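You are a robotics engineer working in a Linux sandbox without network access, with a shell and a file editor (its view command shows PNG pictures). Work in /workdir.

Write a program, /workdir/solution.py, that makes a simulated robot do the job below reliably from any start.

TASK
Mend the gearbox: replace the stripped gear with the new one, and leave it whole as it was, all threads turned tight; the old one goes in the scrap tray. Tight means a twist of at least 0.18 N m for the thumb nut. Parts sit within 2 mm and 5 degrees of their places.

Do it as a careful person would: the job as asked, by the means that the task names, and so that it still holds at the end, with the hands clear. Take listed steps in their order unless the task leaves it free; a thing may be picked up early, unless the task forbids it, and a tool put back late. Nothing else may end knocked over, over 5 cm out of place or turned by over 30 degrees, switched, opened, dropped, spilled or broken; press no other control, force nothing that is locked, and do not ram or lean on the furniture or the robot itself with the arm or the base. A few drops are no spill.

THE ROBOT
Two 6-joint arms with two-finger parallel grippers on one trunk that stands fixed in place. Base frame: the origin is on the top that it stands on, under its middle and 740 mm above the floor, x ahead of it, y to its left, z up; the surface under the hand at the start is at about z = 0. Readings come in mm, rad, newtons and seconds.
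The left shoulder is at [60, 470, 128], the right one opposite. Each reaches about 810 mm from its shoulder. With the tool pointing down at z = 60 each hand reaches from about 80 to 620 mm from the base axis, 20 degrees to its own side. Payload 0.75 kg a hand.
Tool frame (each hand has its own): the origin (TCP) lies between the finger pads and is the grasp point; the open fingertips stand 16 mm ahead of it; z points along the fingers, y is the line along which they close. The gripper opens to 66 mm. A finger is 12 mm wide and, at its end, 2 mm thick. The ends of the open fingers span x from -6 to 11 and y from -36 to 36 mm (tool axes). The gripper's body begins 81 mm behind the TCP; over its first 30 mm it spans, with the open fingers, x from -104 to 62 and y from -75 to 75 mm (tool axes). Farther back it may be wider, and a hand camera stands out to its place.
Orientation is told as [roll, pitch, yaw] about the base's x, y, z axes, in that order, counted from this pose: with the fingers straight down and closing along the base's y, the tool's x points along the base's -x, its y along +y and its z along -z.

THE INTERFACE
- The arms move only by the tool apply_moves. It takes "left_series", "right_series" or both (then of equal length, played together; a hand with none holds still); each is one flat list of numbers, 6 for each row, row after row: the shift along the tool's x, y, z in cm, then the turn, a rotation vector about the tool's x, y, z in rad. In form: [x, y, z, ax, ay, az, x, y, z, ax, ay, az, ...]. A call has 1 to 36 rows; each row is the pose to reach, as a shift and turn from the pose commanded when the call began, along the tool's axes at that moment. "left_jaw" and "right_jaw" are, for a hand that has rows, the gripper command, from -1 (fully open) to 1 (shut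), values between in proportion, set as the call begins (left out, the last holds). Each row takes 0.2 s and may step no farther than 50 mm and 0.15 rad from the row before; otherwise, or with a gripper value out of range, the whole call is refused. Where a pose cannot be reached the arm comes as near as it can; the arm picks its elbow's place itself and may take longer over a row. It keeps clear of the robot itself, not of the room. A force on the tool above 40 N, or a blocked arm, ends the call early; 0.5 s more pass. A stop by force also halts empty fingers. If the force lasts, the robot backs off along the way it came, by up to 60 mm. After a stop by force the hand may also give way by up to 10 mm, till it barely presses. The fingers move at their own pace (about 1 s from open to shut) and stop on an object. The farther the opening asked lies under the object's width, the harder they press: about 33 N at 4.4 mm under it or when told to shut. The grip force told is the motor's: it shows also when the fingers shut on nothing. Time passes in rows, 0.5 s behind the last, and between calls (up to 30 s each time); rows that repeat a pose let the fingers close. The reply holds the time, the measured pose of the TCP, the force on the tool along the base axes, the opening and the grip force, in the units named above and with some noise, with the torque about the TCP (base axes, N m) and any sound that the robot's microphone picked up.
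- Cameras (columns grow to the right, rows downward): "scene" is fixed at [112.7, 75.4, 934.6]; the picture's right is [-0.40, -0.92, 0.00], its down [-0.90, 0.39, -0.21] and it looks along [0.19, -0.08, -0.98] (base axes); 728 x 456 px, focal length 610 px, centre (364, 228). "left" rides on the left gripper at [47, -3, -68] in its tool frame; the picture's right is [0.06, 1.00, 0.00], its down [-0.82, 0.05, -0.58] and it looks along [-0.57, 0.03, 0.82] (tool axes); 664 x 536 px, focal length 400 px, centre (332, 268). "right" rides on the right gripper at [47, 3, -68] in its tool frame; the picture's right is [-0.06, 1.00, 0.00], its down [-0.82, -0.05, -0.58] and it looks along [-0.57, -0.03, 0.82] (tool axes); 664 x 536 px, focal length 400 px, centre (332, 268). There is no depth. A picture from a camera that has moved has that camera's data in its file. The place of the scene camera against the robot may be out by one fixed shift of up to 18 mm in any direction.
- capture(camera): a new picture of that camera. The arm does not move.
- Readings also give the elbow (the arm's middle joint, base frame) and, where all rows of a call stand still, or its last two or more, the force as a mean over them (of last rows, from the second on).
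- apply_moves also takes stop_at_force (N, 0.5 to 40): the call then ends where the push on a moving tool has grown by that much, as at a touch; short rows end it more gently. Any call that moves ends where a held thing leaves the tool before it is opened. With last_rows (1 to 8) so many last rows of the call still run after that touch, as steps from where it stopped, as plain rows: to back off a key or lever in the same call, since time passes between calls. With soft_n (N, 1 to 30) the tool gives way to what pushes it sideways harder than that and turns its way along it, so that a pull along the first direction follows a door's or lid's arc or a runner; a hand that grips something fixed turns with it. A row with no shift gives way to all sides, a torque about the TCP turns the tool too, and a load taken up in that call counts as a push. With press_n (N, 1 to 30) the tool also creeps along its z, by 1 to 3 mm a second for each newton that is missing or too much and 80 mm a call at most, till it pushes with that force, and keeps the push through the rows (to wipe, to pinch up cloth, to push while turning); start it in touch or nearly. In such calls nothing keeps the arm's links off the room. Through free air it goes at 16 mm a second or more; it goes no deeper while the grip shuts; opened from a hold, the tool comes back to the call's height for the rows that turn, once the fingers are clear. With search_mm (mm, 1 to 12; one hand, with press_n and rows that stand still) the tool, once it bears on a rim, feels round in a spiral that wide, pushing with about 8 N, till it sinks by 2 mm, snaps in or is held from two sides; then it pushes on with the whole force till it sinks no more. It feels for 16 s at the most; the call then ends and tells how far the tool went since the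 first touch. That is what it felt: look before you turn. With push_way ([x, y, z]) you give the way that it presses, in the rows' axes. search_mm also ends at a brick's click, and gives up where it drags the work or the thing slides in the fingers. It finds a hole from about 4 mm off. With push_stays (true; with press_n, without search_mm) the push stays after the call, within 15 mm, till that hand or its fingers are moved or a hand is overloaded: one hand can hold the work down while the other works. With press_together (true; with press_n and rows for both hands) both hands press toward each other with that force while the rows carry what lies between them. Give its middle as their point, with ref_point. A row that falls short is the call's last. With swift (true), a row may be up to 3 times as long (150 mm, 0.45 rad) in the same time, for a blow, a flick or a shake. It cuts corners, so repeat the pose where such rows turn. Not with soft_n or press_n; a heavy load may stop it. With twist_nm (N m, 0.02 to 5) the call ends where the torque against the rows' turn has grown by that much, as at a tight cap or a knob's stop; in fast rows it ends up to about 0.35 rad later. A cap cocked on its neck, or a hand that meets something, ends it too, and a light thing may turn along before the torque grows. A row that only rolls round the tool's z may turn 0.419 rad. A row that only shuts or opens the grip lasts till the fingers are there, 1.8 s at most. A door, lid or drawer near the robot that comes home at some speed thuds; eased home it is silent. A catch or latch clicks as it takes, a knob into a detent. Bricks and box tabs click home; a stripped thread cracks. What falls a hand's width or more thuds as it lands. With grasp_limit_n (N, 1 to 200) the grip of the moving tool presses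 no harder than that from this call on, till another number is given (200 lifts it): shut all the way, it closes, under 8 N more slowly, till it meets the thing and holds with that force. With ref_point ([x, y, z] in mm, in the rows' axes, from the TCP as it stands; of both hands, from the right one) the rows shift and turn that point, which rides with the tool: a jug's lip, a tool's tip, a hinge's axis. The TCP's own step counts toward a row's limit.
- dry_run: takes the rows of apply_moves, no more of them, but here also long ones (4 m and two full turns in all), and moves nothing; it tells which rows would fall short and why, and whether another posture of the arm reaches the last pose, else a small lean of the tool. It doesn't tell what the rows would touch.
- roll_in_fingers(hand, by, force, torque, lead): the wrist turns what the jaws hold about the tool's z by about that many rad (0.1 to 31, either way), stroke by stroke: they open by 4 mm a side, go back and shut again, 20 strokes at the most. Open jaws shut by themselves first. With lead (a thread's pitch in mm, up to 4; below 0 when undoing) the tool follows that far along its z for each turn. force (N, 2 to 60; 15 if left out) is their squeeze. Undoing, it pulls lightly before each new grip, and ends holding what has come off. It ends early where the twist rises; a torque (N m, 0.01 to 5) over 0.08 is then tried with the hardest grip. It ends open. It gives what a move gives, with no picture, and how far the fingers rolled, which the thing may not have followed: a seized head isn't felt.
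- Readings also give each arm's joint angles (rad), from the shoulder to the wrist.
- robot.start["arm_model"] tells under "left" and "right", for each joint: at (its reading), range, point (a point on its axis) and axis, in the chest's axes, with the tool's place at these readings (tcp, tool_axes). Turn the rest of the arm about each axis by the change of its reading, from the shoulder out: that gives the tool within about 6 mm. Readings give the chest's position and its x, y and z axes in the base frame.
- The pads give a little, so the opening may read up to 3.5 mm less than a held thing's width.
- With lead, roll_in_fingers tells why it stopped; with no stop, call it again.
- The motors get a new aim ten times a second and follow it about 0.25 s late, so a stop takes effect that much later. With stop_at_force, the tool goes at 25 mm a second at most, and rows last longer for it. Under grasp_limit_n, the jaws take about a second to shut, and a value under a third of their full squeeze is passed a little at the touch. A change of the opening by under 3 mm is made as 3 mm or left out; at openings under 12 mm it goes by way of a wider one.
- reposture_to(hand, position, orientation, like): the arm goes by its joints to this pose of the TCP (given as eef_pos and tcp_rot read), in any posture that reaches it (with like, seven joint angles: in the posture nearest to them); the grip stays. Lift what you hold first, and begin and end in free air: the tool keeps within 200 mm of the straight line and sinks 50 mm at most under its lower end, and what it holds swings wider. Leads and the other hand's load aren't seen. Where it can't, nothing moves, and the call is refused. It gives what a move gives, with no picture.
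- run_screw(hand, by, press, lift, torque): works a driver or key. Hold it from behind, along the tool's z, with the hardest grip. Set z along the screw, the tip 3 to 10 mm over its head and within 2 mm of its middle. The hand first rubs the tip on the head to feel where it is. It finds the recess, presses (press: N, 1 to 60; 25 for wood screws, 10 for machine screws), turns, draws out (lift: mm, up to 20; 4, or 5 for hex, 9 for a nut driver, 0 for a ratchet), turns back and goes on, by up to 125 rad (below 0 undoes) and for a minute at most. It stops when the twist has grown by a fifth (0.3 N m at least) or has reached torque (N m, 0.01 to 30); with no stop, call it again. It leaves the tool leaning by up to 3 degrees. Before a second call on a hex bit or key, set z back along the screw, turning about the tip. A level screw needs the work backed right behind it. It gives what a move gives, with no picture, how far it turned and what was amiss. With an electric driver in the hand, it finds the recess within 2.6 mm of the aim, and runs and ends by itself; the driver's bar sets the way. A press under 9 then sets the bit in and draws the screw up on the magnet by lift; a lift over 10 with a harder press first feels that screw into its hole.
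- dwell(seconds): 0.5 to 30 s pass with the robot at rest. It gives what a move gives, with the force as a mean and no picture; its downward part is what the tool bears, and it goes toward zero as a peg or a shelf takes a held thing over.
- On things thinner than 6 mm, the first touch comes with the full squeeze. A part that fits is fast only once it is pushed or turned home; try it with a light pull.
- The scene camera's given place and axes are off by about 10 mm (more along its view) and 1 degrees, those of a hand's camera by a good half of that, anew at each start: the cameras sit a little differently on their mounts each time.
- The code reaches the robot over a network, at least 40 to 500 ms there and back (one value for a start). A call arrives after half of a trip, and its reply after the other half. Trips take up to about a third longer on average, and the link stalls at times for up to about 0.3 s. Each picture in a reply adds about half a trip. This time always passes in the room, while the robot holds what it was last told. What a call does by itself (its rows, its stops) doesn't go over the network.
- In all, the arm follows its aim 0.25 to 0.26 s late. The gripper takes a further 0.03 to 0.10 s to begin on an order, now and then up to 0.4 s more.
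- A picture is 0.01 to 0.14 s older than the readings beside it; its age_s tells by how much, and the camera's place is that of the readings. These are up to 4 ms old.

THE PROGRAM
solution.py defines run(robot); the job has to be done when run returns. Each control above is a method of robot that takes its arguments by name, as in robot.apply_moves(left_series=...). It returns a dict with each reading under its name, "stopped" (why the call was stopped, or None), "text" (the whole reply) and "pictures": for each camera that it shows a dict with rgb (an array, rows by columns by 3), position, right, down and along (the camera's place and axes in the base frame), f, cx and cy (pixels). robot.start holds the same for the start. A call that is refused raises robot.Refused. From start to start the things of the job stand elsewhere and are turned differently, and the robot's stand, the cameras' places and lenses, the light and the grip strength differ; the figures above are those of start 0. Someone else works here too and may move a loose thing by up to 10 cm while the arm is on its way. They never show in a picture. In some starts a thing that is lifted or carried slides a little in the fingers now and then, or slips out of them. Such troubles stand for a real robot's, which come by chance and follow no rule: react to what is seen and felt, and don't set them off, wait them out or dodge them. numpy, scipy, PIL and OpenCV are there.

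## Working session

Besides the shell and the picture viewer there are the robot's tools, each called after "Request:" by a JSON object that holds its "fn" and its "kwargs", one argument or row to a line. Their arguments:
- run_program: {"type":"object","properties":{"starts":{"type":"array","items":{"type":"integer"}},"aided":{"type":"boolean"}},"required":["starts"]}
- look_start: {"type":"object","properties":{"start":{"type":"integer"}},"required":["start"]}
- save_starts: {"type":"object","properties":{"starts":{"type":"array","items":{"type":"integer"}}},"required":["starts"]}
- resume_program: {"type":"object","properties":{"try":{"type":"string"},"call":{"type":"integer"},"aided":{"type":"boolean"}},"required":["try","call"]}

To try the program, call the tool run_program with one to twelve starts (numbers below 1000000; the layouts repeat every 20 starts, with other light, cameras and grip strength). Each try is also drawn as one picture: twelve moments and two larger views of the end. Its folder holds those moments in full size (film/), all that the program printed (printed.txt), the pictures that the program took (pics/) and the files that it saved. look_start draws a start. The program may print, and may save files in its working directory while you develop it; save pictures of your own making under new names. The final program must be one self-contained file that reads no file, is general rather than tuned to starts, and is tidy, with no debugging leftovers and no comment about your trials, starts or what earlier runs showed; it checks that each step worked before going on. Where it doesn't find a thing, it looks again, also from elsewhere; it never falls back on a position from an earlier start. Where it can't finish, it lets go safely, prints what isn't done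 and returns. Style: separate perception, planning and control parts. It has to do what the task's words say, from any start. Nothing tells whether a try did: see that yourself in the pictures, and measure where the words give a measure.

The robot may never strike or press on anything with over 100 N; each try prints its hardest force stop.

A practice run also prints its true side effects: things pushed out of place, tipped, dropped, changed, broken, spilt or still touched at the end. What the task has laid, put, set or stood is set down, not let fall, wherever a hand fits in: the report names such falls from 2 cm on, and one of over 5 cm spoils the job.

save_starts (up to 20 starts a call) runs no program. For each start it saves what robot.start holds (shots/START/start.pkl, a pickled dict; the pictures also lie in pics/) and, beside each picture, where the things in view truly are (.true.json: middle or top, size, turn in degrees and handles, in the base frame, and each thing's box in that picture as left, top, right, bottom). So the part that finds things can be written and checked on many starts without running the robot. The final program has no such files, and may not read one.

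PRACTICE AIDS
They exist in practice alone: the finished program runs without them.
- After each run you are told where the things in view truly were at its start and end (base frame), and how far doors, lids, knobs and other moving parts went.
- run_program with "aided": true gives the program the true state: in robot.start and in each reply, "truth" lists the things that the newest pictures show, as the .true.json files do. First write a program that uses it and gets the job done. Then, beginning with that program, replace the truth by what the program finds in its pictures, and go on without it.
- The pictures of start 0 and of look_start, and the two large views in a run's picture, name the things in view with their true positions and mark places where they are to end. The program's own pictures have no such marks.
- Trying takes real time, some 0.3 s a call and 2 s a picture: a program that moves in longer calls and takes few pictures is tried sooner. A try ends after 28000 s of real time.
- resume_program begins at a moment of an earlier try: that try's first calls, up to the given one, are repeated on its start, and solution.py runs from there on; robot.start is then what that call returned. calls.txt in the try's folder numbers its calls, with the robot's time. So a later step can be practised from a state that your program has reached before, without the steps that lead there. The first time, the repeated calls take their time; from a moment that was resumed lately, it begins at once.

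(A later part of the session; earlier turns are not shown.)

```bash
                print("Not done: " + "; ".join(name for name, _, _ in steps[done:]) + ".")
                break
        self.rest()


def run(robot):
    Job(robot).run()
EOF
python3 - <<'EOF'
p='/workdir/src/30_fit.py'; s=open(p).read()
s=s.replace('''    def shows(self, points):''','''    def uncovered(self):
        whole = copy(self)
        whole.open = np.ones_like(self.open)
        return whole

    def shows(self, points):''')
open(p,'w').write(s)
p='/workdir/src/10_head.py'; s=open(p).read()
s=s.replace("from dataclasses import","from copy import copy\nfrom dataclasses import")
open(p,'w').write(s)
p='/workdir/src/25_things.py'; s=open(p).read()
s=s.replace("@dataclass\nclass Kind","@dataclass(eq=False)\nclass Kind")
open(p,'w').write(s)
p='/workdir/src/40_bench.py'; s=open(p).read()
s=s.replace('''    def map_ground(self''','''    def block(self, spot):
        """Note that the ground about a spot is not bare after all."""
        self.levels[np.linalg.norm(level_grid(self.XS, self.YS, spot[2, 3]) - spot[:3, 3], axis=-1) < 30] = np.nan

    def map_ground(self''')
open(p,'w').write(s)
EOF
cat > dev/trace.py <<'EOF'

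# ---------------------------------------------------------------- dev tracing (writes trace.txt; stdout stays short)
import traceback
_T=open('trace.txt','w'); _R=[None]
def say(*a):
    _T.write('#%d t%.0f '%(_R[0].n,_R[0].last.get('t',0))+' '.join(str(x) for x in a)+'\n'); _T.flush()
def _short(x):
    if isinstance(x,Part): return x.name
    if isinstance(x,np.ndarray) and x.shape==(4,4): return str(x[:3,3].round(1))
    if isinstance(x,(float,np.floating)): return '%.2f'%x
    if isinstance(x,(str,bool,int,np.bool_)) or x is None: return str(x)
    return ''
def _wrap(cls,name,before=False,after=True):
    f=getattr(cls,name)
    def g(s,*a,**k):
        if before: say('>',name,*map(_short,a))
        try: r=f(s,*a,**k)
        except Setback as e:
            if not getattr(e,'said',0): say('!!',name,e); e.said=1
            raise
        if after: say(' ',name,*map(_short,a),'=',*(map(_short,r) if isinstance(r,tuple) else [_short(r)]),*_LAST); _LAST.clear()
        return r
    setattr(cls,name,g)
_LAST=[]
def _fitwrap(name):
    f=globals()[name]
    def g(p,shapes,expected,doubt,*a):
        n=len(_LAST); fit=f(p,shapes,expected,doubt,*a); d=change_between(expected,fit.seen); del _LAST[n:]
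        _LAST.append('[%.2f n%d c%.0f d(%.1f %.1f %.1f|%.1f %.1f)]'%(fit.share,fit.count,fit.cost,*d[:3],*np.degrees(d[3:5]))); return fit
    globals()[name]=g
_fitwrap('fit_shapes'); _fitwrap('fit_thing')
for _n in ('see_gearbox','fit_part','find_lying','see_fingers'): _wrap(Bench,_n)
for _n in ('pick_up','lay_aside','lay_in_tray','fit_on','unscrew','screw_down','find','find_gearbox','recover','let_go'): _wrap(Job if _n=='recover' else Hands,_n,True,False)
for _n in ('regrip','tighten'): _wrap(Hands,_n)
for _n in ('choose_grasp','choose_spot'): _wrap(Planner,_n)
_look=Arm.look
def _look2(a):
    p=_look(a); job=_JOB[0]; n=a.robot.n
    dump('p_%03d.pkl'%n,dict(middle=p.middle,f=p.focal,camera=p.camera,tool=a.tool,opening=a.opening,box=job.bench.gearbox,side=a.side,joints=a.joints,truth=a.robot.truth,png=_PN[0],cal=a.calibration,parts=[(q.name,q.seated,q.place,q.grip,q.lost) for q in job.bench.parts]))
    cv2.imwrite('i_%03d.jpg'%n,p.rgb[...,::-1],[cv2.IMWRITE_JPEG_QUALITY,97])
    return p
Arm.look=_look2; _PN=[0]; _JOB=[None]
_settle=Arm.settle
def _settle2(a,t,*r,**k):
    n=a.robot.n; _settle(a,t,*r,**k); say('  settle',a.robot.n-n,'%.2f'%a.miss(t),'stretch %.0f'%a.chain.stretch(t))
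Arm.settle=_settle2
_persist=Job.persist
def _persist2(job,step,*a,**k):
    job.at=[i for i,(n,s,g) in enumerate(job.steps()) if s==step and g==a][0]; job.arm.wait(1)
    dump('ck_%d.pkl'%_R[0].n,job); say('== STEP',job.at,step.__name__,*map(_short,a),'CK')
    return _persist(job,step,*a,**k)
Job.persist=_persist2
def _report(job):
    for side in SIDES:
        try: job.look_at(side,job.bench.gearbox[:3,3],330)
        except Exception as e: print('report',e)
    job.rest()
def run(robot):
    t0=time.time()
    if RESUME:
        robot=_R[0]=Spy(robot,RESUME[1]); job=_JOB[0]=undump('/workdir/runs/%s/ck_%d.pkl'%RESUME,robot); first=job.at
    else:
        robot=_R[0]=Spy(robot); job=_JOB[0]=Job(robot); first=0
    try:
        for name,step,a in list(job.steps())[first:LAST_STEP+1]:
            try: job.persist(step,*a)
            except Setback: print('Not done:',name); break
        job.rest()
    except Exception: print(traceback.format_exc()[-700:])
    print('real %.0f s'%(time.time()-t0))
EOF
cat > dev/b.sh <<'EOF'
#!/bin/sh
# dev/b.sh [folder call [last step]] : traced build
if [ -n "$1" ] && [ "$1" != - ]; then R="('$1',$2)"; else R=None; fi
echo "RESUME=$R; LAST_STEP=${3:-99}" > /tmp/opts.py
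python3 /workdir/dev/build.py /tmp/opts.py /workdir/dev/trace.py
EOF
chmod +x dev/b.sh; dev/b.sh
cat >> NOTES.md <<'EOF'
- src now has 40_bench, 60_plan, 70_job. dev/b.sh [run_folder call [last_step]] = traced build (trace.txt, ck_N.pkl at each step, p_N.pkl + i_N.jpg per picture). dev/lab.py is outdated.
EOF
cat > dev/t4.py <<'EOF'
exec(open('/workdir/dev/col.py').read().split("if __name__")[0])
import time
for s in (104,109,115,119):
    cal,P,T,d=survey(s); st=d['start']; b=Bench(st); b.calibration=cal
    for p in P: p.side,p.joints=p.l['side'],p.l['joints']
    b.map_ground(P); t=time.time(); print(s,[b.find_lying(P,q,450) for q in (b.new,b.tray)],b.new.place[:3,3],b.tray.place[:3,3],'%.1fs'%(time.time()-t)); pl=Planner(b)
    def step(q,goal=None):
        t=time.time(); side,grip,nxt,direct=pl.choose_grasp(q,goal); c,tool=pl.tool_at_part(side,q,grip); o='  %s %s lean %.2f cost %.1f'%(q.name,side,tilt_of(tool@pose(axes=TOOL_DOWN)),c)
        near=b.pose_of(q); q.seated=False; q.grip=grip; q.place=None
        if goal is None or not direct:
            spot,tool=pl.choose_spot(side,q,near,nxt); q.place=tool@grip; o+=' -> %s yaw %.0f'%(spot[:3,3],np.degrees(yaw_of(spot)))
        else: o+=' goal cost %.1f'%goal(side,q,grip)[0]; q.seated=q is not b.old
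        q.grip=None; print(o,'%.1fs'%(time.time()-t))
        if not direct: step(q,goal)
    for q in (*b.nuts,b.bar,b.red,b.blue): step(q)
    step(b.old,pl.tool_at_tray)
    for q in (b.new,b.blue,b.red,b.bar,*b.nuts): step(q,pl.tool_at_seat)
EOF
python3 dev/t4.py
```

```text
104 [True, True] [348.7  185.62  15.81] [ 383.12 -256.25    9.58] 3.9s
  left nut left lean 0.00 cost 0.1 -> [277. 102.  10.] yaw 0 0.5s
  right nut right lean 0.00 cost 0.0 -> [ 295. -192.   10.] yaw 0 0.5s
  bar right lean 0.15 cost 1.3 -> [199. -51.   0.] yaw -90 0.3s
  red gear right lean 0.00 cost 0.7 -> [ 289. -258.   10.] yaw 0 0.4s
  blue gear right lean 0.15 cost 1.8 -> [ 481. -237.   10.] yaw 0 0.2s
  stripped gear left lean 0.15 cost 0.3 -> [151.  90.   0.] yaw 0 0.6s
  stripped gear right lean 0.15 cost 3.9 goal cost 0.0 1.3s
  new gear left lean 0.09 cost 0.0 goal cost 0.3 0.5s
  blue gear right lean 0.15 cost 0.0 goal cost 1.8 0.5s
  red gear right lean 0.00 cost 0.0 goal cost 0.7 0.6s
  bar right lean 0.15 cost 0.0 goal cost 1.3 0.2s
  left nut left lean 0.00 cost 0.0 goal cost 0.1 0.2s
  right nut right lean 0.00 cost 0.1 goal cost 0.0 0.2s
109 [True, True] [281.85 162.94   5.6 ] [ 330.18 -334.96   13.15] 4.2s
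  left nut right lean 0.00 cost 5.2 -> [ 394. -180.   10.] yaw 0 0.5s
  right nut right lean 0.00 cost 0.0 -> [ 361. -249.   10.] yaw 0 0.5s
  bar right lean 0.00 cost 0.0 -> [ 514. -360.    0.] yaw -92 0.2s
  red gear right lean 0.00 cost 0.0 -> [ 427. -276.   10.] yaw 0 0.8s
  blue gear right lean 0.00 cost 0.0 -> [ 235. -282.   10.] yaw 0 0.6s
  stripped gear right lean 0.00 cost 0.0 goal cost 0.0 0.8s
  new gear left lean 0.08 cost 0.0 -> [226.   3.  10.] yaw 0 1.1s
  new gear right lean 0.00 cost 0.0 goal cost 0.0 1.4s
  blue gear right lean 0.00 cost 0.0 goal cost 0.0 0.9s
  red gear right lean 0.00 cost 0.0 goal cost 0.0 1.0s
  bar right lean 0.00 cost 0.3 goal cost 0.0 0.2s
  left nut right lean 0.00 cost 0.0 goal cost 5.2 0.3s
  right nut right lean 0.00 cost 0.0 goal cost 0.0 0.2s
115 [True, True] [346.55 265.25  12.47] [ 369.17 -216.89    9.85] 4.4s
  left nut left lean 0.00 cost 1.9 -> [403. 201.  10.] yaw 0 0.4s
  right nut right lean 0.00 cost 0.0 -> [ 283. -159.   10.] yaw 0 0.5s
  bar right lean 0.30 cost 0.3 -> [172. -48.   0.] yaw -96 0.3s
  red gear right lean 0.15 cost 0.1 -> [ 274. -225.   10.] yaw 0 0.5s
  blue gear right lean 0.30 cost 0.6 -> [ 466. -240.   10.] yaw 0 0.5s
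  stripped gear left lean 0.15 cost 4.1 -> [271.  12.  10.] yaw 0 1.1s
  stripped gear right lean 0.00 cost 1.4 goal cost 0.0 1.7s
  new gear left lean 0.18 cost 0.0 goal cost 4.1 1.0s
  blue gear right lean 0.30 cost 0.0 goal cost 0.6 0.8s
  red gear right lean 0.15 cost 0.0 goal cost 0.1 0.7s
  bar right lean 0.30 cost 0.0 goal cost 0.3 0.2s
  left nut left lean 0.00 cost 0.0 goal cost 1.9 0.2s
  right nut right lean 0.00 cost 0.1 goal cost 0.0 0.2s
119 [True, True] [305.8  269.67   5.5 ] [ 385.11 -186.95   14.66] 4.8s
  left nut left lean 0.00 cost 0.1 -> [418. 279.  10.] yaw 0 0.4s
  right nut right lean 0.00 cost 10.8 -> [301. -96.  10.] yaw 0 0.5s
  bar left lean 0.00 cost 0.1 -> [193.  69.   0.] yaw -91 0.3s
  red gear left lean 0.00 cost 0.8 -> [370. 330.  10.] yaw 0 0.5s
  blue gear left lean 0.00 cost 0.1 -> [295. 345.  10.] yaw 0 0.5s
  stripped gear left lean 0.00 cost 0.1 -> [151. -78.   0.] yaw 0 0.9s
  stripped gear right lean 0.00 cost 0.0 goal cost 0.0 1.6s
  new gear left lean 0.01 cost 0.1 goal cost 0.1 0.5s
  blue gear left lean 0.00 cost 0.0 goal cost 0.1 0.5s
  red gear left lean 0.00 cost 0.0 goal cost 0.8 0.5s
  bar left lean 0.00 cost 0.0 goal cost 0.1 0.1s
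  left nut left lean 0.00 cost 0.0 goal cost 0.1 0.1s
  right nut right lean 0.00 cost 0.1 goal cost 10.8 0.1s
```

```bash
cd /workdir; ls; wc -l src/*.py dev/*.py
```

```text
dev
pics
runs
shots
solution.py
src
start0
   185 src/10_head.py
   141 src/20_shapes.py
   109 src/25_things.py
   285 src/30_fit.py
   178 src/40_bench.py
   218 src/50_control.py
   166 src/60_plan.py
   416 src/70_job.py
    10 dev/an2.py
    28 dev/an3.py
    24 dev/an4.py
    23 dev/an5.py
    10 dev/an6.py
    23 dev/an7.py
    16 dev/an8.py
    43 dev/base.py
     5 dev/build.py
     9 dev/c1.py
    21 dev/c2.py
    32 dev/c3.py
    39 dev/c4.py
    45 dev/c5.py
    13 dev/c6.py
    28 dev/col.py
    18 dev/e1.py
    16 dev/e2.py
    20 dev/e3.py
    27 dev/e4.py
    82 dev/eng0.py
     8 dev/f1.py
    50 dev/f2.py
    56 dev/f3.py
    44 dev/harness.py
    22 dev/kin.py
    65 dev/lab.py
    12 dev/lib.py
    17 dev/m1.py
    15 dev/m2.py
    18 dev/m3.py
    20 dev/meas.py
    14 dev/mont.py
    16 dev/overlay.py
    11 dev/r1.py
    37 dev/t1.py
    13 dev/t2.py
    23 dev/t3.py
    17 dev/t4.py
    70 dev/trace.py
    33 dev/vis0.py
    15 dev/x1.py
    26 dev/x10.py
    20 dev/x11.py
    11 dev/x12.py
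    21 dev/x13.py
    16 dev/x2.py
    15 dev/x3.py
    22 dev/x4.py
    18 dev/x5.py
    31 dev/x6.py
    15 dev/x7.py
    15 dev/x8.py
    14 dev/x9.py
  3030 total
```

```bash
cd /workdir; cat src/10_head.py src/20_shapes.py src/25_things.py
```

```text
"""Mend the gearbox: swap the stripped gear for the new one and close the box again.

Lengths are in mm and angles in rad. A pose is a 4x4 matrix; a small change of
pose is a 6-vector (shift, then rotation vector).

  Geometry     poses and the arm's kinematics
  Perception   shapes of the things, edge fitting, self-calibration, search by colour
  Control      moves that allow for sag and friction, the gripper, threads
  Planning     which hand, which grasp, where to lay a part
  Job          the steps in their order, each one checked
"""
from copy import copy
from dataclasses import dataclass
from functools import cached_property
from itertools import product

import cv2
import numpy as np
from scipy.spatial.transform import Rotation


# =====================================================================
# Geometry
# =====================================================================

SIDES = ("left", "right")
X, Y, Z = np.eye(3)
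TOOL_DOWN = np.diag([-1.0, 1.0, -1.0])


def unit(v):
    return v / np.linalg.norm(v, axis=-1, keepdims=True)


def wrapped(angle):
    return (angle + np.pi) % (2 * np.pi) - np.pi


def turn(vector):
    """Rotation matrix of a rotation vector."""
    return cv2.Rodrigues(np.asarray(vector, float))[0]


def turn_vector(matrix):
    return Rotation.from_matrix(matrix).as_rotvec()


def turn_onto(a, b):
    """The least rotation that takes direction a to direction b."""
    axis = np.cross(a, b)
    size = np.linalg.norm(axis)
    if size < 1e-9:
        return np.eye(3) if np.dot(a, b) > 0 else turn(np.pi * X)
    return turn(axis / size * np.arctan2(size, np.dot(a, b)))


def pose(place=(0, 0, 0), axes=np.eye(3)):
    matrix = np.eye(4)
    matrix[:3, :3], matrix[:3, 3] = axes, place
    return matrix


def flat_pose(x, y, z=0.0, yaw=0.0):
    return pose((x, y, z), turn(yaw * Z))


def inverse(matrix):
    return pose(-matrix[:3, :3].T @ matrix[:3, 3], matrix[:3, :3].T)


def carry(matrix, points):
    """Points taken through a pose."""
    return np.asarray(points, float) @ matrix[:3, :3].T + matrix[:3, 3]


def shifted(matrix, shift):
    return pose(matrix[:3, 3] + shift, matrix[:3, :3])


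def at_height(matrix, z):
    return shifted(matrix, (z - matrix[2, 3]) * Z)


def change(step):
    """The pose that stands for a small change."""
    return pose(step[:3], turn(step[3:]))


def change_between(old, new):
    """The small change, along old's own axes, that leads from old to new."""
    relative = inverse(old) @ new
    return np.r_[relative[:3, 3], turn_vector(relative[:3, :3])]


def adjoint(matrix):
    """Takes a small change from a pose's own axes to those that it is given in."""
    axes = matrix[:3, :3]
    return np.block([[axes, np.cross(matrix[:3, 3], axes.T).T], [np.zeros((3, 3)), axes]])


def pose_numbers(tool):
    """A tool's pose as the robot tells it: place, then roll, pitch and yaw."""
    return np.r_[tool[:3, 3], Rotation.from_matrix(tool[:3, :3] @ TOOL_DOWN.T).as_euler("xyz")]


def numbered_pose(values):
    return pose(values[:3], Rotation.from_euler("xyz", values[3:]).as_matrix() @ TOOL_DOWN)


def read_pose(reply, side):
    return numbered_pose(np.r_[reply[side + "_eef_pos"], reply[side + "_tcp_rot"]])


def spread(*sigmas):
    return np.diag(np.square(np.asarray(sigmas, float)))


def yaw_of(matrix):
    return np.arctan2(matrix[1, 0], matrix[0, 0])


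def turned_like(matrix, other):
    """A pose turned about its own z until it faces as the other does."""
    return matrix @ flat_pose(0, 0, 0, yaw_of(inverse(matrix) @ other))


def tilt_of(matrix):
    return np.arccos(np.clip(matrix[2, 2], -1, 1))


class Chain:
    """Kinematics of one arm as its motors tell it."""

    def __init__(self, model, chest):
        self.used = [j for j, axis in enumerate(model["axis"]) if any(axis)]
        self.axes = unit(np.array(model["axis"], float)[self.used])
        self.points = np.array(model["point"], float)[self.used] + chest
        self.at = np.array(model["at"], float)[self.used]
        self.limits = np.array(model["range"], float)[self.used]
        tool_axes = Rotation.from_matrix(np.array(model["tool_axes"]).T).as_matrix()
        self.tool = pose(np.array(model["tcp"]) + chest, tool_axes)
        self.shoulder = self.points[1]
        self.roll_way = np.sign(self.axes[5] @ self.tool[:3, 2])
        self.wrist_length = np.linalg.norm(self.tool[:3, 3] - self.points[4])

    def forward(self, joints):
        """The tool's pose, and how it moves (shift, turn; base axes) with each joint."""
        link, axes, points = np.eye(4), [], []
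        for axis, point, angle in zip(self.axes, self.points, joints - self.at):
            axes.append(link[:3, :3] @ axis)
            points.append(link[:3, :3] @ point + link[:3, 3])
            rotation = turn(axis * angle)
            link = link @ pose(point - rotation @ point, rotation)
        tool = link @ self.tool
        return tool, np.c_[np.cross(axes, tool[:3, 3] - np.array(points)), axes].T

    def stretch(self, tool):
        """Distance from the shoulder to the wrist."""
        return np.linalg.norm(tool[:3, 3] - self.wrist_length * tool[:3, 2] - self.shoulder)

    def solve(self, target, seed):
        """Joint angles near seed that give the target pose, or come closest."""
        joints = np.array(seed, float)
        for _ in range(40):
            tool, rates = self.forward(joints)
            miss = np.r_[target[:3, 3] - tool[:3, 3], 200 * turn_vector(target[:3, :3] @ tool[:3, :3].T)]
            if np.abs(miss).max() < 0.01:
                break
            rates[3:] *= 200
            step = np.linalg.solve(rates.T @ rates + 4 * np.eye(6), rates.T @ miss)
            joints += step * min(1.0, 0.3 / np.abs(step).max())
        return joints

    def posture(self, target):
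        """Joint angles for a target pose, elbow up and the wrist's roll within half a turn."""
        seed = self.at.copy()
        wrist = target[:3, 3] - self.wrist_length * target[:3, 2]
        now, wanted = (self.points[4] - self.shoulder)[:2], (wrist - self.shoulder)[:2]
        seed[0] += self.axes[0, 2] * wrapped(np.arctan2(wanted[1], wanted[0]) - np.arctan2(now[1], now[0]))
        tool, rates = self.forward(seed)
        seed[5] += np.sign(rates[5, 5]) * wrapped(yaw_of(target) - yaw_of(tool))
        joints = self.solve(target, seed)
        joints[5] = wrapped(joints[5])
        return joints


# =====================================================================
# Perception: shapes
# =====================================================================
# A shape gives points on its edges with their directions, as seen from an eye,
# and tells which points it hides. All is in the frame of the thing it belongs to.

NO_EDGES = np.zeros((0, 3)), np.zeros((0, 3))


def joined(edges):
    edges = [NO_EDGES] + list(edges)
    return np.vstack([e[0] for e in edges]), np.vstack([e[1] for e in edges])


def segment(a, b, gap):
    a, b = np.asarray(a, float), np.asarray(b, float)
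    count = max(1, int(np.linalg.norm(b - a) / gap))
    share = (np.arange(count)[:, None] + 0.5) / count
    return a + share * (b - a), np.tile(unit(b - a), (count, 1))


def circle(middle, radius, gap):
    angles = np.linspace(0, 2 * np.pi, max(12, int(2 * np.pi * radius / gap)), endpoint=False)
    outward = np.c_[np.cos(angles), np.sin(angles), np.zeros_like(angles)]
    return np.asarray(middle) + radius * outward, np.cross(Z, outward)


def teeth(middle, count, root, tip, root_width, tip_width):
    """The outline of a toothed wheel that has a tooth along x."""
    pitch, found = 2 * np.pi / count, []
    corners = [(root, -root_width / 2, 0), (tip, -tip_width / 2, 0), (tip, tip_width / 2, 0), (root, root_width / 2, 0)]
    corners.append(turn(pitch * Z) @ corners[0])
    points, ways = joined(segment(a, b, 1.5) for a, b in zip(corners, corners[1:]))
    for k in range(count):
        rotation = turn(k * pitch * Z).T
        found.append((points @ rotation + middle, ways @ rotation))
    return joined(found)


def slab_span(eye, rays, low, high):
    """Where rays from the eye enter and leave the space between two bounds."""
    rays = np.where(np.abs(rays) < 1e-9, 1e-9, rays)
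    a, b = (low - eye) / rays, (high - eye) / rays
    return np.minimum(a, b), np.maximum(a, b)


class Lines:
    """Edges that look the same from everywhere and hide nothing."""

    def __init__(self, *edges):
        self.fixed = joined(edges)

    def edges(self, eye):
        return self.fixed

    def hides(self, eye, points):
        return np.zeros(len(points), bool)


class Block:
    """A box, with rounded edges if radius is given. With shown false it only hides."""

    def __init__(self, low, high, radius=0.0, shown=True):
        self.low, self.high = np.array(low, float), np.array(high, float)
        self.radius, self.shown = radius, shown

    def edges(self, eye):
        if not self.shown:
            return NO_EDGES
        bounds = {-1: self.low + self.radius, 1: self.high - self.radius}
        found = []
        for along, b, c in ((0, 1, 2), (1, 2, 0), (2, 0, 1)):
            for side_b, side_c in ((-1, -1), (-1, 1), (1, -1), (1, 1)):
                start = bounds[-1].copy()
                start[b], start[c] = bounds[side_b][b], bounds[side_c][c]
                end = start.copy()
                end[along] = bounds[1][along]
                view = eye - start
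                faces_seen = int(view[b] * side_b > self.radius) + int(view[c] * side_c > self.radius)
                if faces_seen == 1 or (faces_seen == 2 and not self.radius):
                    outward = np.zeros(3)
                    outward[b], outward[c] = side_b * abs(view[c]), side_c * abs(view[b])
                    bulge = self.radius * unit(outward)
                    found.append(segment(start + bulge, end + bulge, 3.0))
        return joined(found)

    def hides(self, eye, points):
        inset = 0.6 + 0.5 * self.radius
        enter, leave = slab_span(eye, points - eye, self.low + inset, self.high - inset)
        enter, leave = enter.max(1), leave.min(1)
        return (enter < leave) & (enter < 1) & (leave > 0)


class Rod:
    """An upright cylinder. shown names its edges that can be seen: top, foot, sides."""

    def __init__(self, x, y, radius, bottom, top, shown=("top", "sides")):
        self.middle, self.radius = np.array([x, y, 0.0]), radius
        self.bottom, self.top, self.shown = bottom, top, shown

    def edges(self, eye):
        found = []
        if "top" in self.shown:
            found.append(circle(self.middle + self.top * Z, self.radius, 1.5))
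        if "foot" in self.shown:
            found.append(circle(self.middle + self.bottom * Z, self.radius, 1.5))
        away = (eye - self.middle)[:2]
        if "sides" in self.shown and np.linalg.norm(away) > 1.5 * self.radius:
            half = np.arccos(self.radius / np.linalg.norm(away))
            for angle in np.arctan2(away[1], away[0]) + np.array([-half, half]):
                foot = self.middle + self.radius * np.array([np.cos(angle), np.sin(angle), 0])
                found.append(segment(foot + self.bottom * Z, foot + self.top * Z, 1.5))
        return joined(found)

    def hides(self, eye, points):
        rays, away = points - eye, (eye - self.middle)[:2]
        a, b = (rays[:, :2] ** 2).sum(1) + 1e-9, rays[:, :2] @ away
        square = b * b - a * (away @ away - (self.radius - 0.3) ** 2)
        root = np.sqrt(np.maximum(square, 0))
        enter, leave = slab_span(eye[2], rays[:, 2], self.bottom + 0.3, self.top - 0.3)
        enter, leave = np.maximum(enter, (-b - root) / a), np.minimum(leave, (root - b) / a)
        return (square > 0) & (enter < leave) & (enter < 1) & (leave > 0)


class Placed:
    """Shapes set at a pose. With shown false they only hide."""

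    def __init__(self, shapes, where, shown=True):
        self.shapes, self.where, self.back, self.shown = shapes, where, inverse(where), shown

    def edges(self, eye):
        if not self.shown:
            return NO_EDGES
        points, ways = joined(shape.edges(carry(self.back, eye)) for shape in self.shapes)
        return carry(self.where, points), ways @ self.where[:3, :3].T

    def hides(self, eye, points):
        eye, points = carry(self.back, eye), carry(self.back, points)
        return np.any([shape.hides(eye, points) for shape in self.shapes], axis=0)



# =====================================================================
# Perception: the things of the job
# =====================================================================
# The gearbox's frame lies on the table under the middle of its bar, x along the bar
# toward the winch drum. A loose part's frame is at the middle of its underside.

BOARD_TOP, HOUSING_TOP, POST_TOP, PIN_TOP, STUD_TOP = 10.0, 46.0, 85.0, 95.6, 105.0
PINS, BOSS_TOPS, STUDS = (-39.0, 0.0, 39.0), (46.4, 54.4, 62.4), (-94.0, 94.0)
THREAD_PITCH, THREAD_LENGTH = 1.0, 6.0
TRAY_FLOOR, TRAY_RIM = 4.0, 26.0
FINGERTIP = 16.0


def dots(xs, ys):
    return np.array(list(product(xs, ys)), float)


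def rings(*radii):
    return np.vstack([circle((0, 0, 0), radius, radius / 3)[0][:, :2] for radius in radii])


def square(half, z):
    corners = [(-half, -half, z), (half, -half, z), (half, half, z), (-half, half, z)]
    return joined(segment(np.add(a, unit(np.subtract(b, a)) * 9), np.add(b, unit(np.subtract(a, b)) * 9), 3.0)
                  for a, b in zip(corners, corners[1:] + corners[:1]))


@dataclass(eq=False)
class Kind:
    """What things of one sort have in common."""
    shapes: list                # the outline as seen from afar
    face: tuple                 # a height, and points there that have the thing's colour
    around: np.ndarray          # points beside it that do not
    size: tuple = (0, 0, 0)     # half length, half width, height
    detail: list = None         # the outline as seen from close by
    teeth: int = 0              # of a round thing
    tip_height: float = 0.0     # of the fingertips over its underside, in a grasp
    width: float = 0.0          # the opening that the gripper reads on it


def gear_kind(width):
    body = [Rod(0, 0, 31.7, 0, 6, shown=()), Rod(0, 0, 10.8, 6, 20, shown=()), Lines(circle((0, 0, 20), 3.15, 0.8))]
    return Kind(body + [Lines(circle((0, 0, 6), 30.3, 1.5))], (6, rings(19, 25)), rings(40), (31.5, 31.5, 20),
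                body + [Lines(teeth((0, 0, 6), 40, 28.15, 31.4, 2.9, 1.25))], 40, tip_height=8.0, width=width)


PINION_GEAR, HUB_GEAR = gear_kind(15.9), gear_kind(17.8)
NUT = Kind([Rod(0, 0, 12.25, 0, 14, shown=("top", "foot", "sides")), Lines(circle((0, 0, 14), 3.2, 1.0))],
           (14, rings(6, 9)), rings(20), (12.5, 12.5, 14),
           [Rod(0, 0, 12.0, 0, 14, shown=()), Lines(circle((0, 0, 14), 3.2, 0.7)),
            Lines(*(teeth((0, 0, z), 24, 11.8, 12.5, 2.2, 0.8) for z in (0, 14)))], 24, tip_height=3.5, width=23.7)
BAR = Kind([Block((-108, -15, 0), (108, 15, 8)), Lines(*(circle((x, 0, 8), 3.35, 1.5) for x in PINS + STUDS))],
           (8, dots(range(-102, 103, 17), (-9, 9))),
           np.vstack([dots(range(-90, 91, 30), (-25, 25)), dots((-118, 118), (-8, -3, 3, 8))]), (108, 15, 8),
           tip_height=1.5, width=29.6)
TRAY = Kind([Lines(square(50, TRAY_RIM), square(47, TRAY_RIM))], (TRAY_RIM, square(41, 0)[0][::4, :2]),
            square(64, 0)[0][::5, :2], (50, 50, TRAY_RIM))

HOUSING = [
    Block((-113.2, -52.1, BOARD_TOP), (113.2, 52.1, HOUSING_TOP), radius=4.8),
    Block((-55, 25, BOARD_TOP), (-23, 86, 56), shown=False),
    Block((110, -18, BOARD_TOP), (134, 18, 44), shown=False),
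    *(Rod(x, 0, 8.3, HOUSING_TOP, POST_TOP, shown=("sides",)) for x in STUDS),
    *(Rod(x, 0, 3.3, POST_TOP, STUD_TOP - 1, shown=()) for x in STUDS),
    *(Rod(x, 0, 5.75, HOUSING_TOP, top) for x, top in zip(PINS, BOSS_TOPS)),
    *(Rod(x, 0, 3.3, HOUSING_TOP, PIN_TOP - 2, shown=()) for x in PINS),
    Lines(*(circle((x, 0, STUD_TOP), 2.1, 1.0) for x in STUDS), *(circle((x, 0, PIN_TOP), 1.6, 1.0) for x in PINS)),
]
HOUSING_COLOURS = [
    ("grey", HOUSING_TOP, dots((-105, -90, -75, 75, 90, 105), (-44, -32, 32, 44))),
    ("not grey", HOUSING_TOP, np.vstack([dots((-100, -75, 0, 25, 50, 75, 100), (-68, 68)), dots((-130, 130), (-45, -35, 35, 45))])),
]

# Straight stretches of a finger's outline in the tool frame, y counted from its inner face.
FINGER_EDGES = np.array([[[13.63, 14.43, -12.65], [8.84, 3.79, 11.55]],
                         [[6.40, 0.05, 16.00], [0.00, 0.00, 16.00]],
                         [[-4.34, 0.68, 9.35], [-19.80, 4.96, -32.60]]])
FINGER_COVER = np.array([[8.5, -0.3, 17], [-2, -0.3, 17], [-25, 6.0, -45], [-5, 90, -45], [21, 90, -28], [17, 22, -28]])


def on_both_fingers(points, opening):
    return [(points + (0, opening / 2, 0)) * (1, side, 1) for side in (-1, 1)]


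def finger_shapes(opening):
    return [Lines(*(segment(a, b, 1.2) for finger in on_both_fingers(FINGER_EDGES, opening) for a, b in finger))]


@dataclass(eq=False)
class Part:
    """A thing of the job. It is seated in the gearbox, lies at a place, or is held with a grip."""
    name: str
    kind: Kind
    colour: str
    seat: np.ndarray = None     # where it belongs, in the gearbox's frame
    seated: bool = False
    place: np.ndarray = None    # where it was last seen lying, in the base frame
    grip: np.ndarray = None     # how it is held, in the tool frame
    lost: bool = False          # place only tells where to begin the search

    @property
    def face(self):
        return (self.colour, *self.kind.face)

    def colours(self, ground):
        """Its pattern of colours when it lies on this ground."""
        return [self.face, (ground, self.kind.face[0], self.kind.around)]
```

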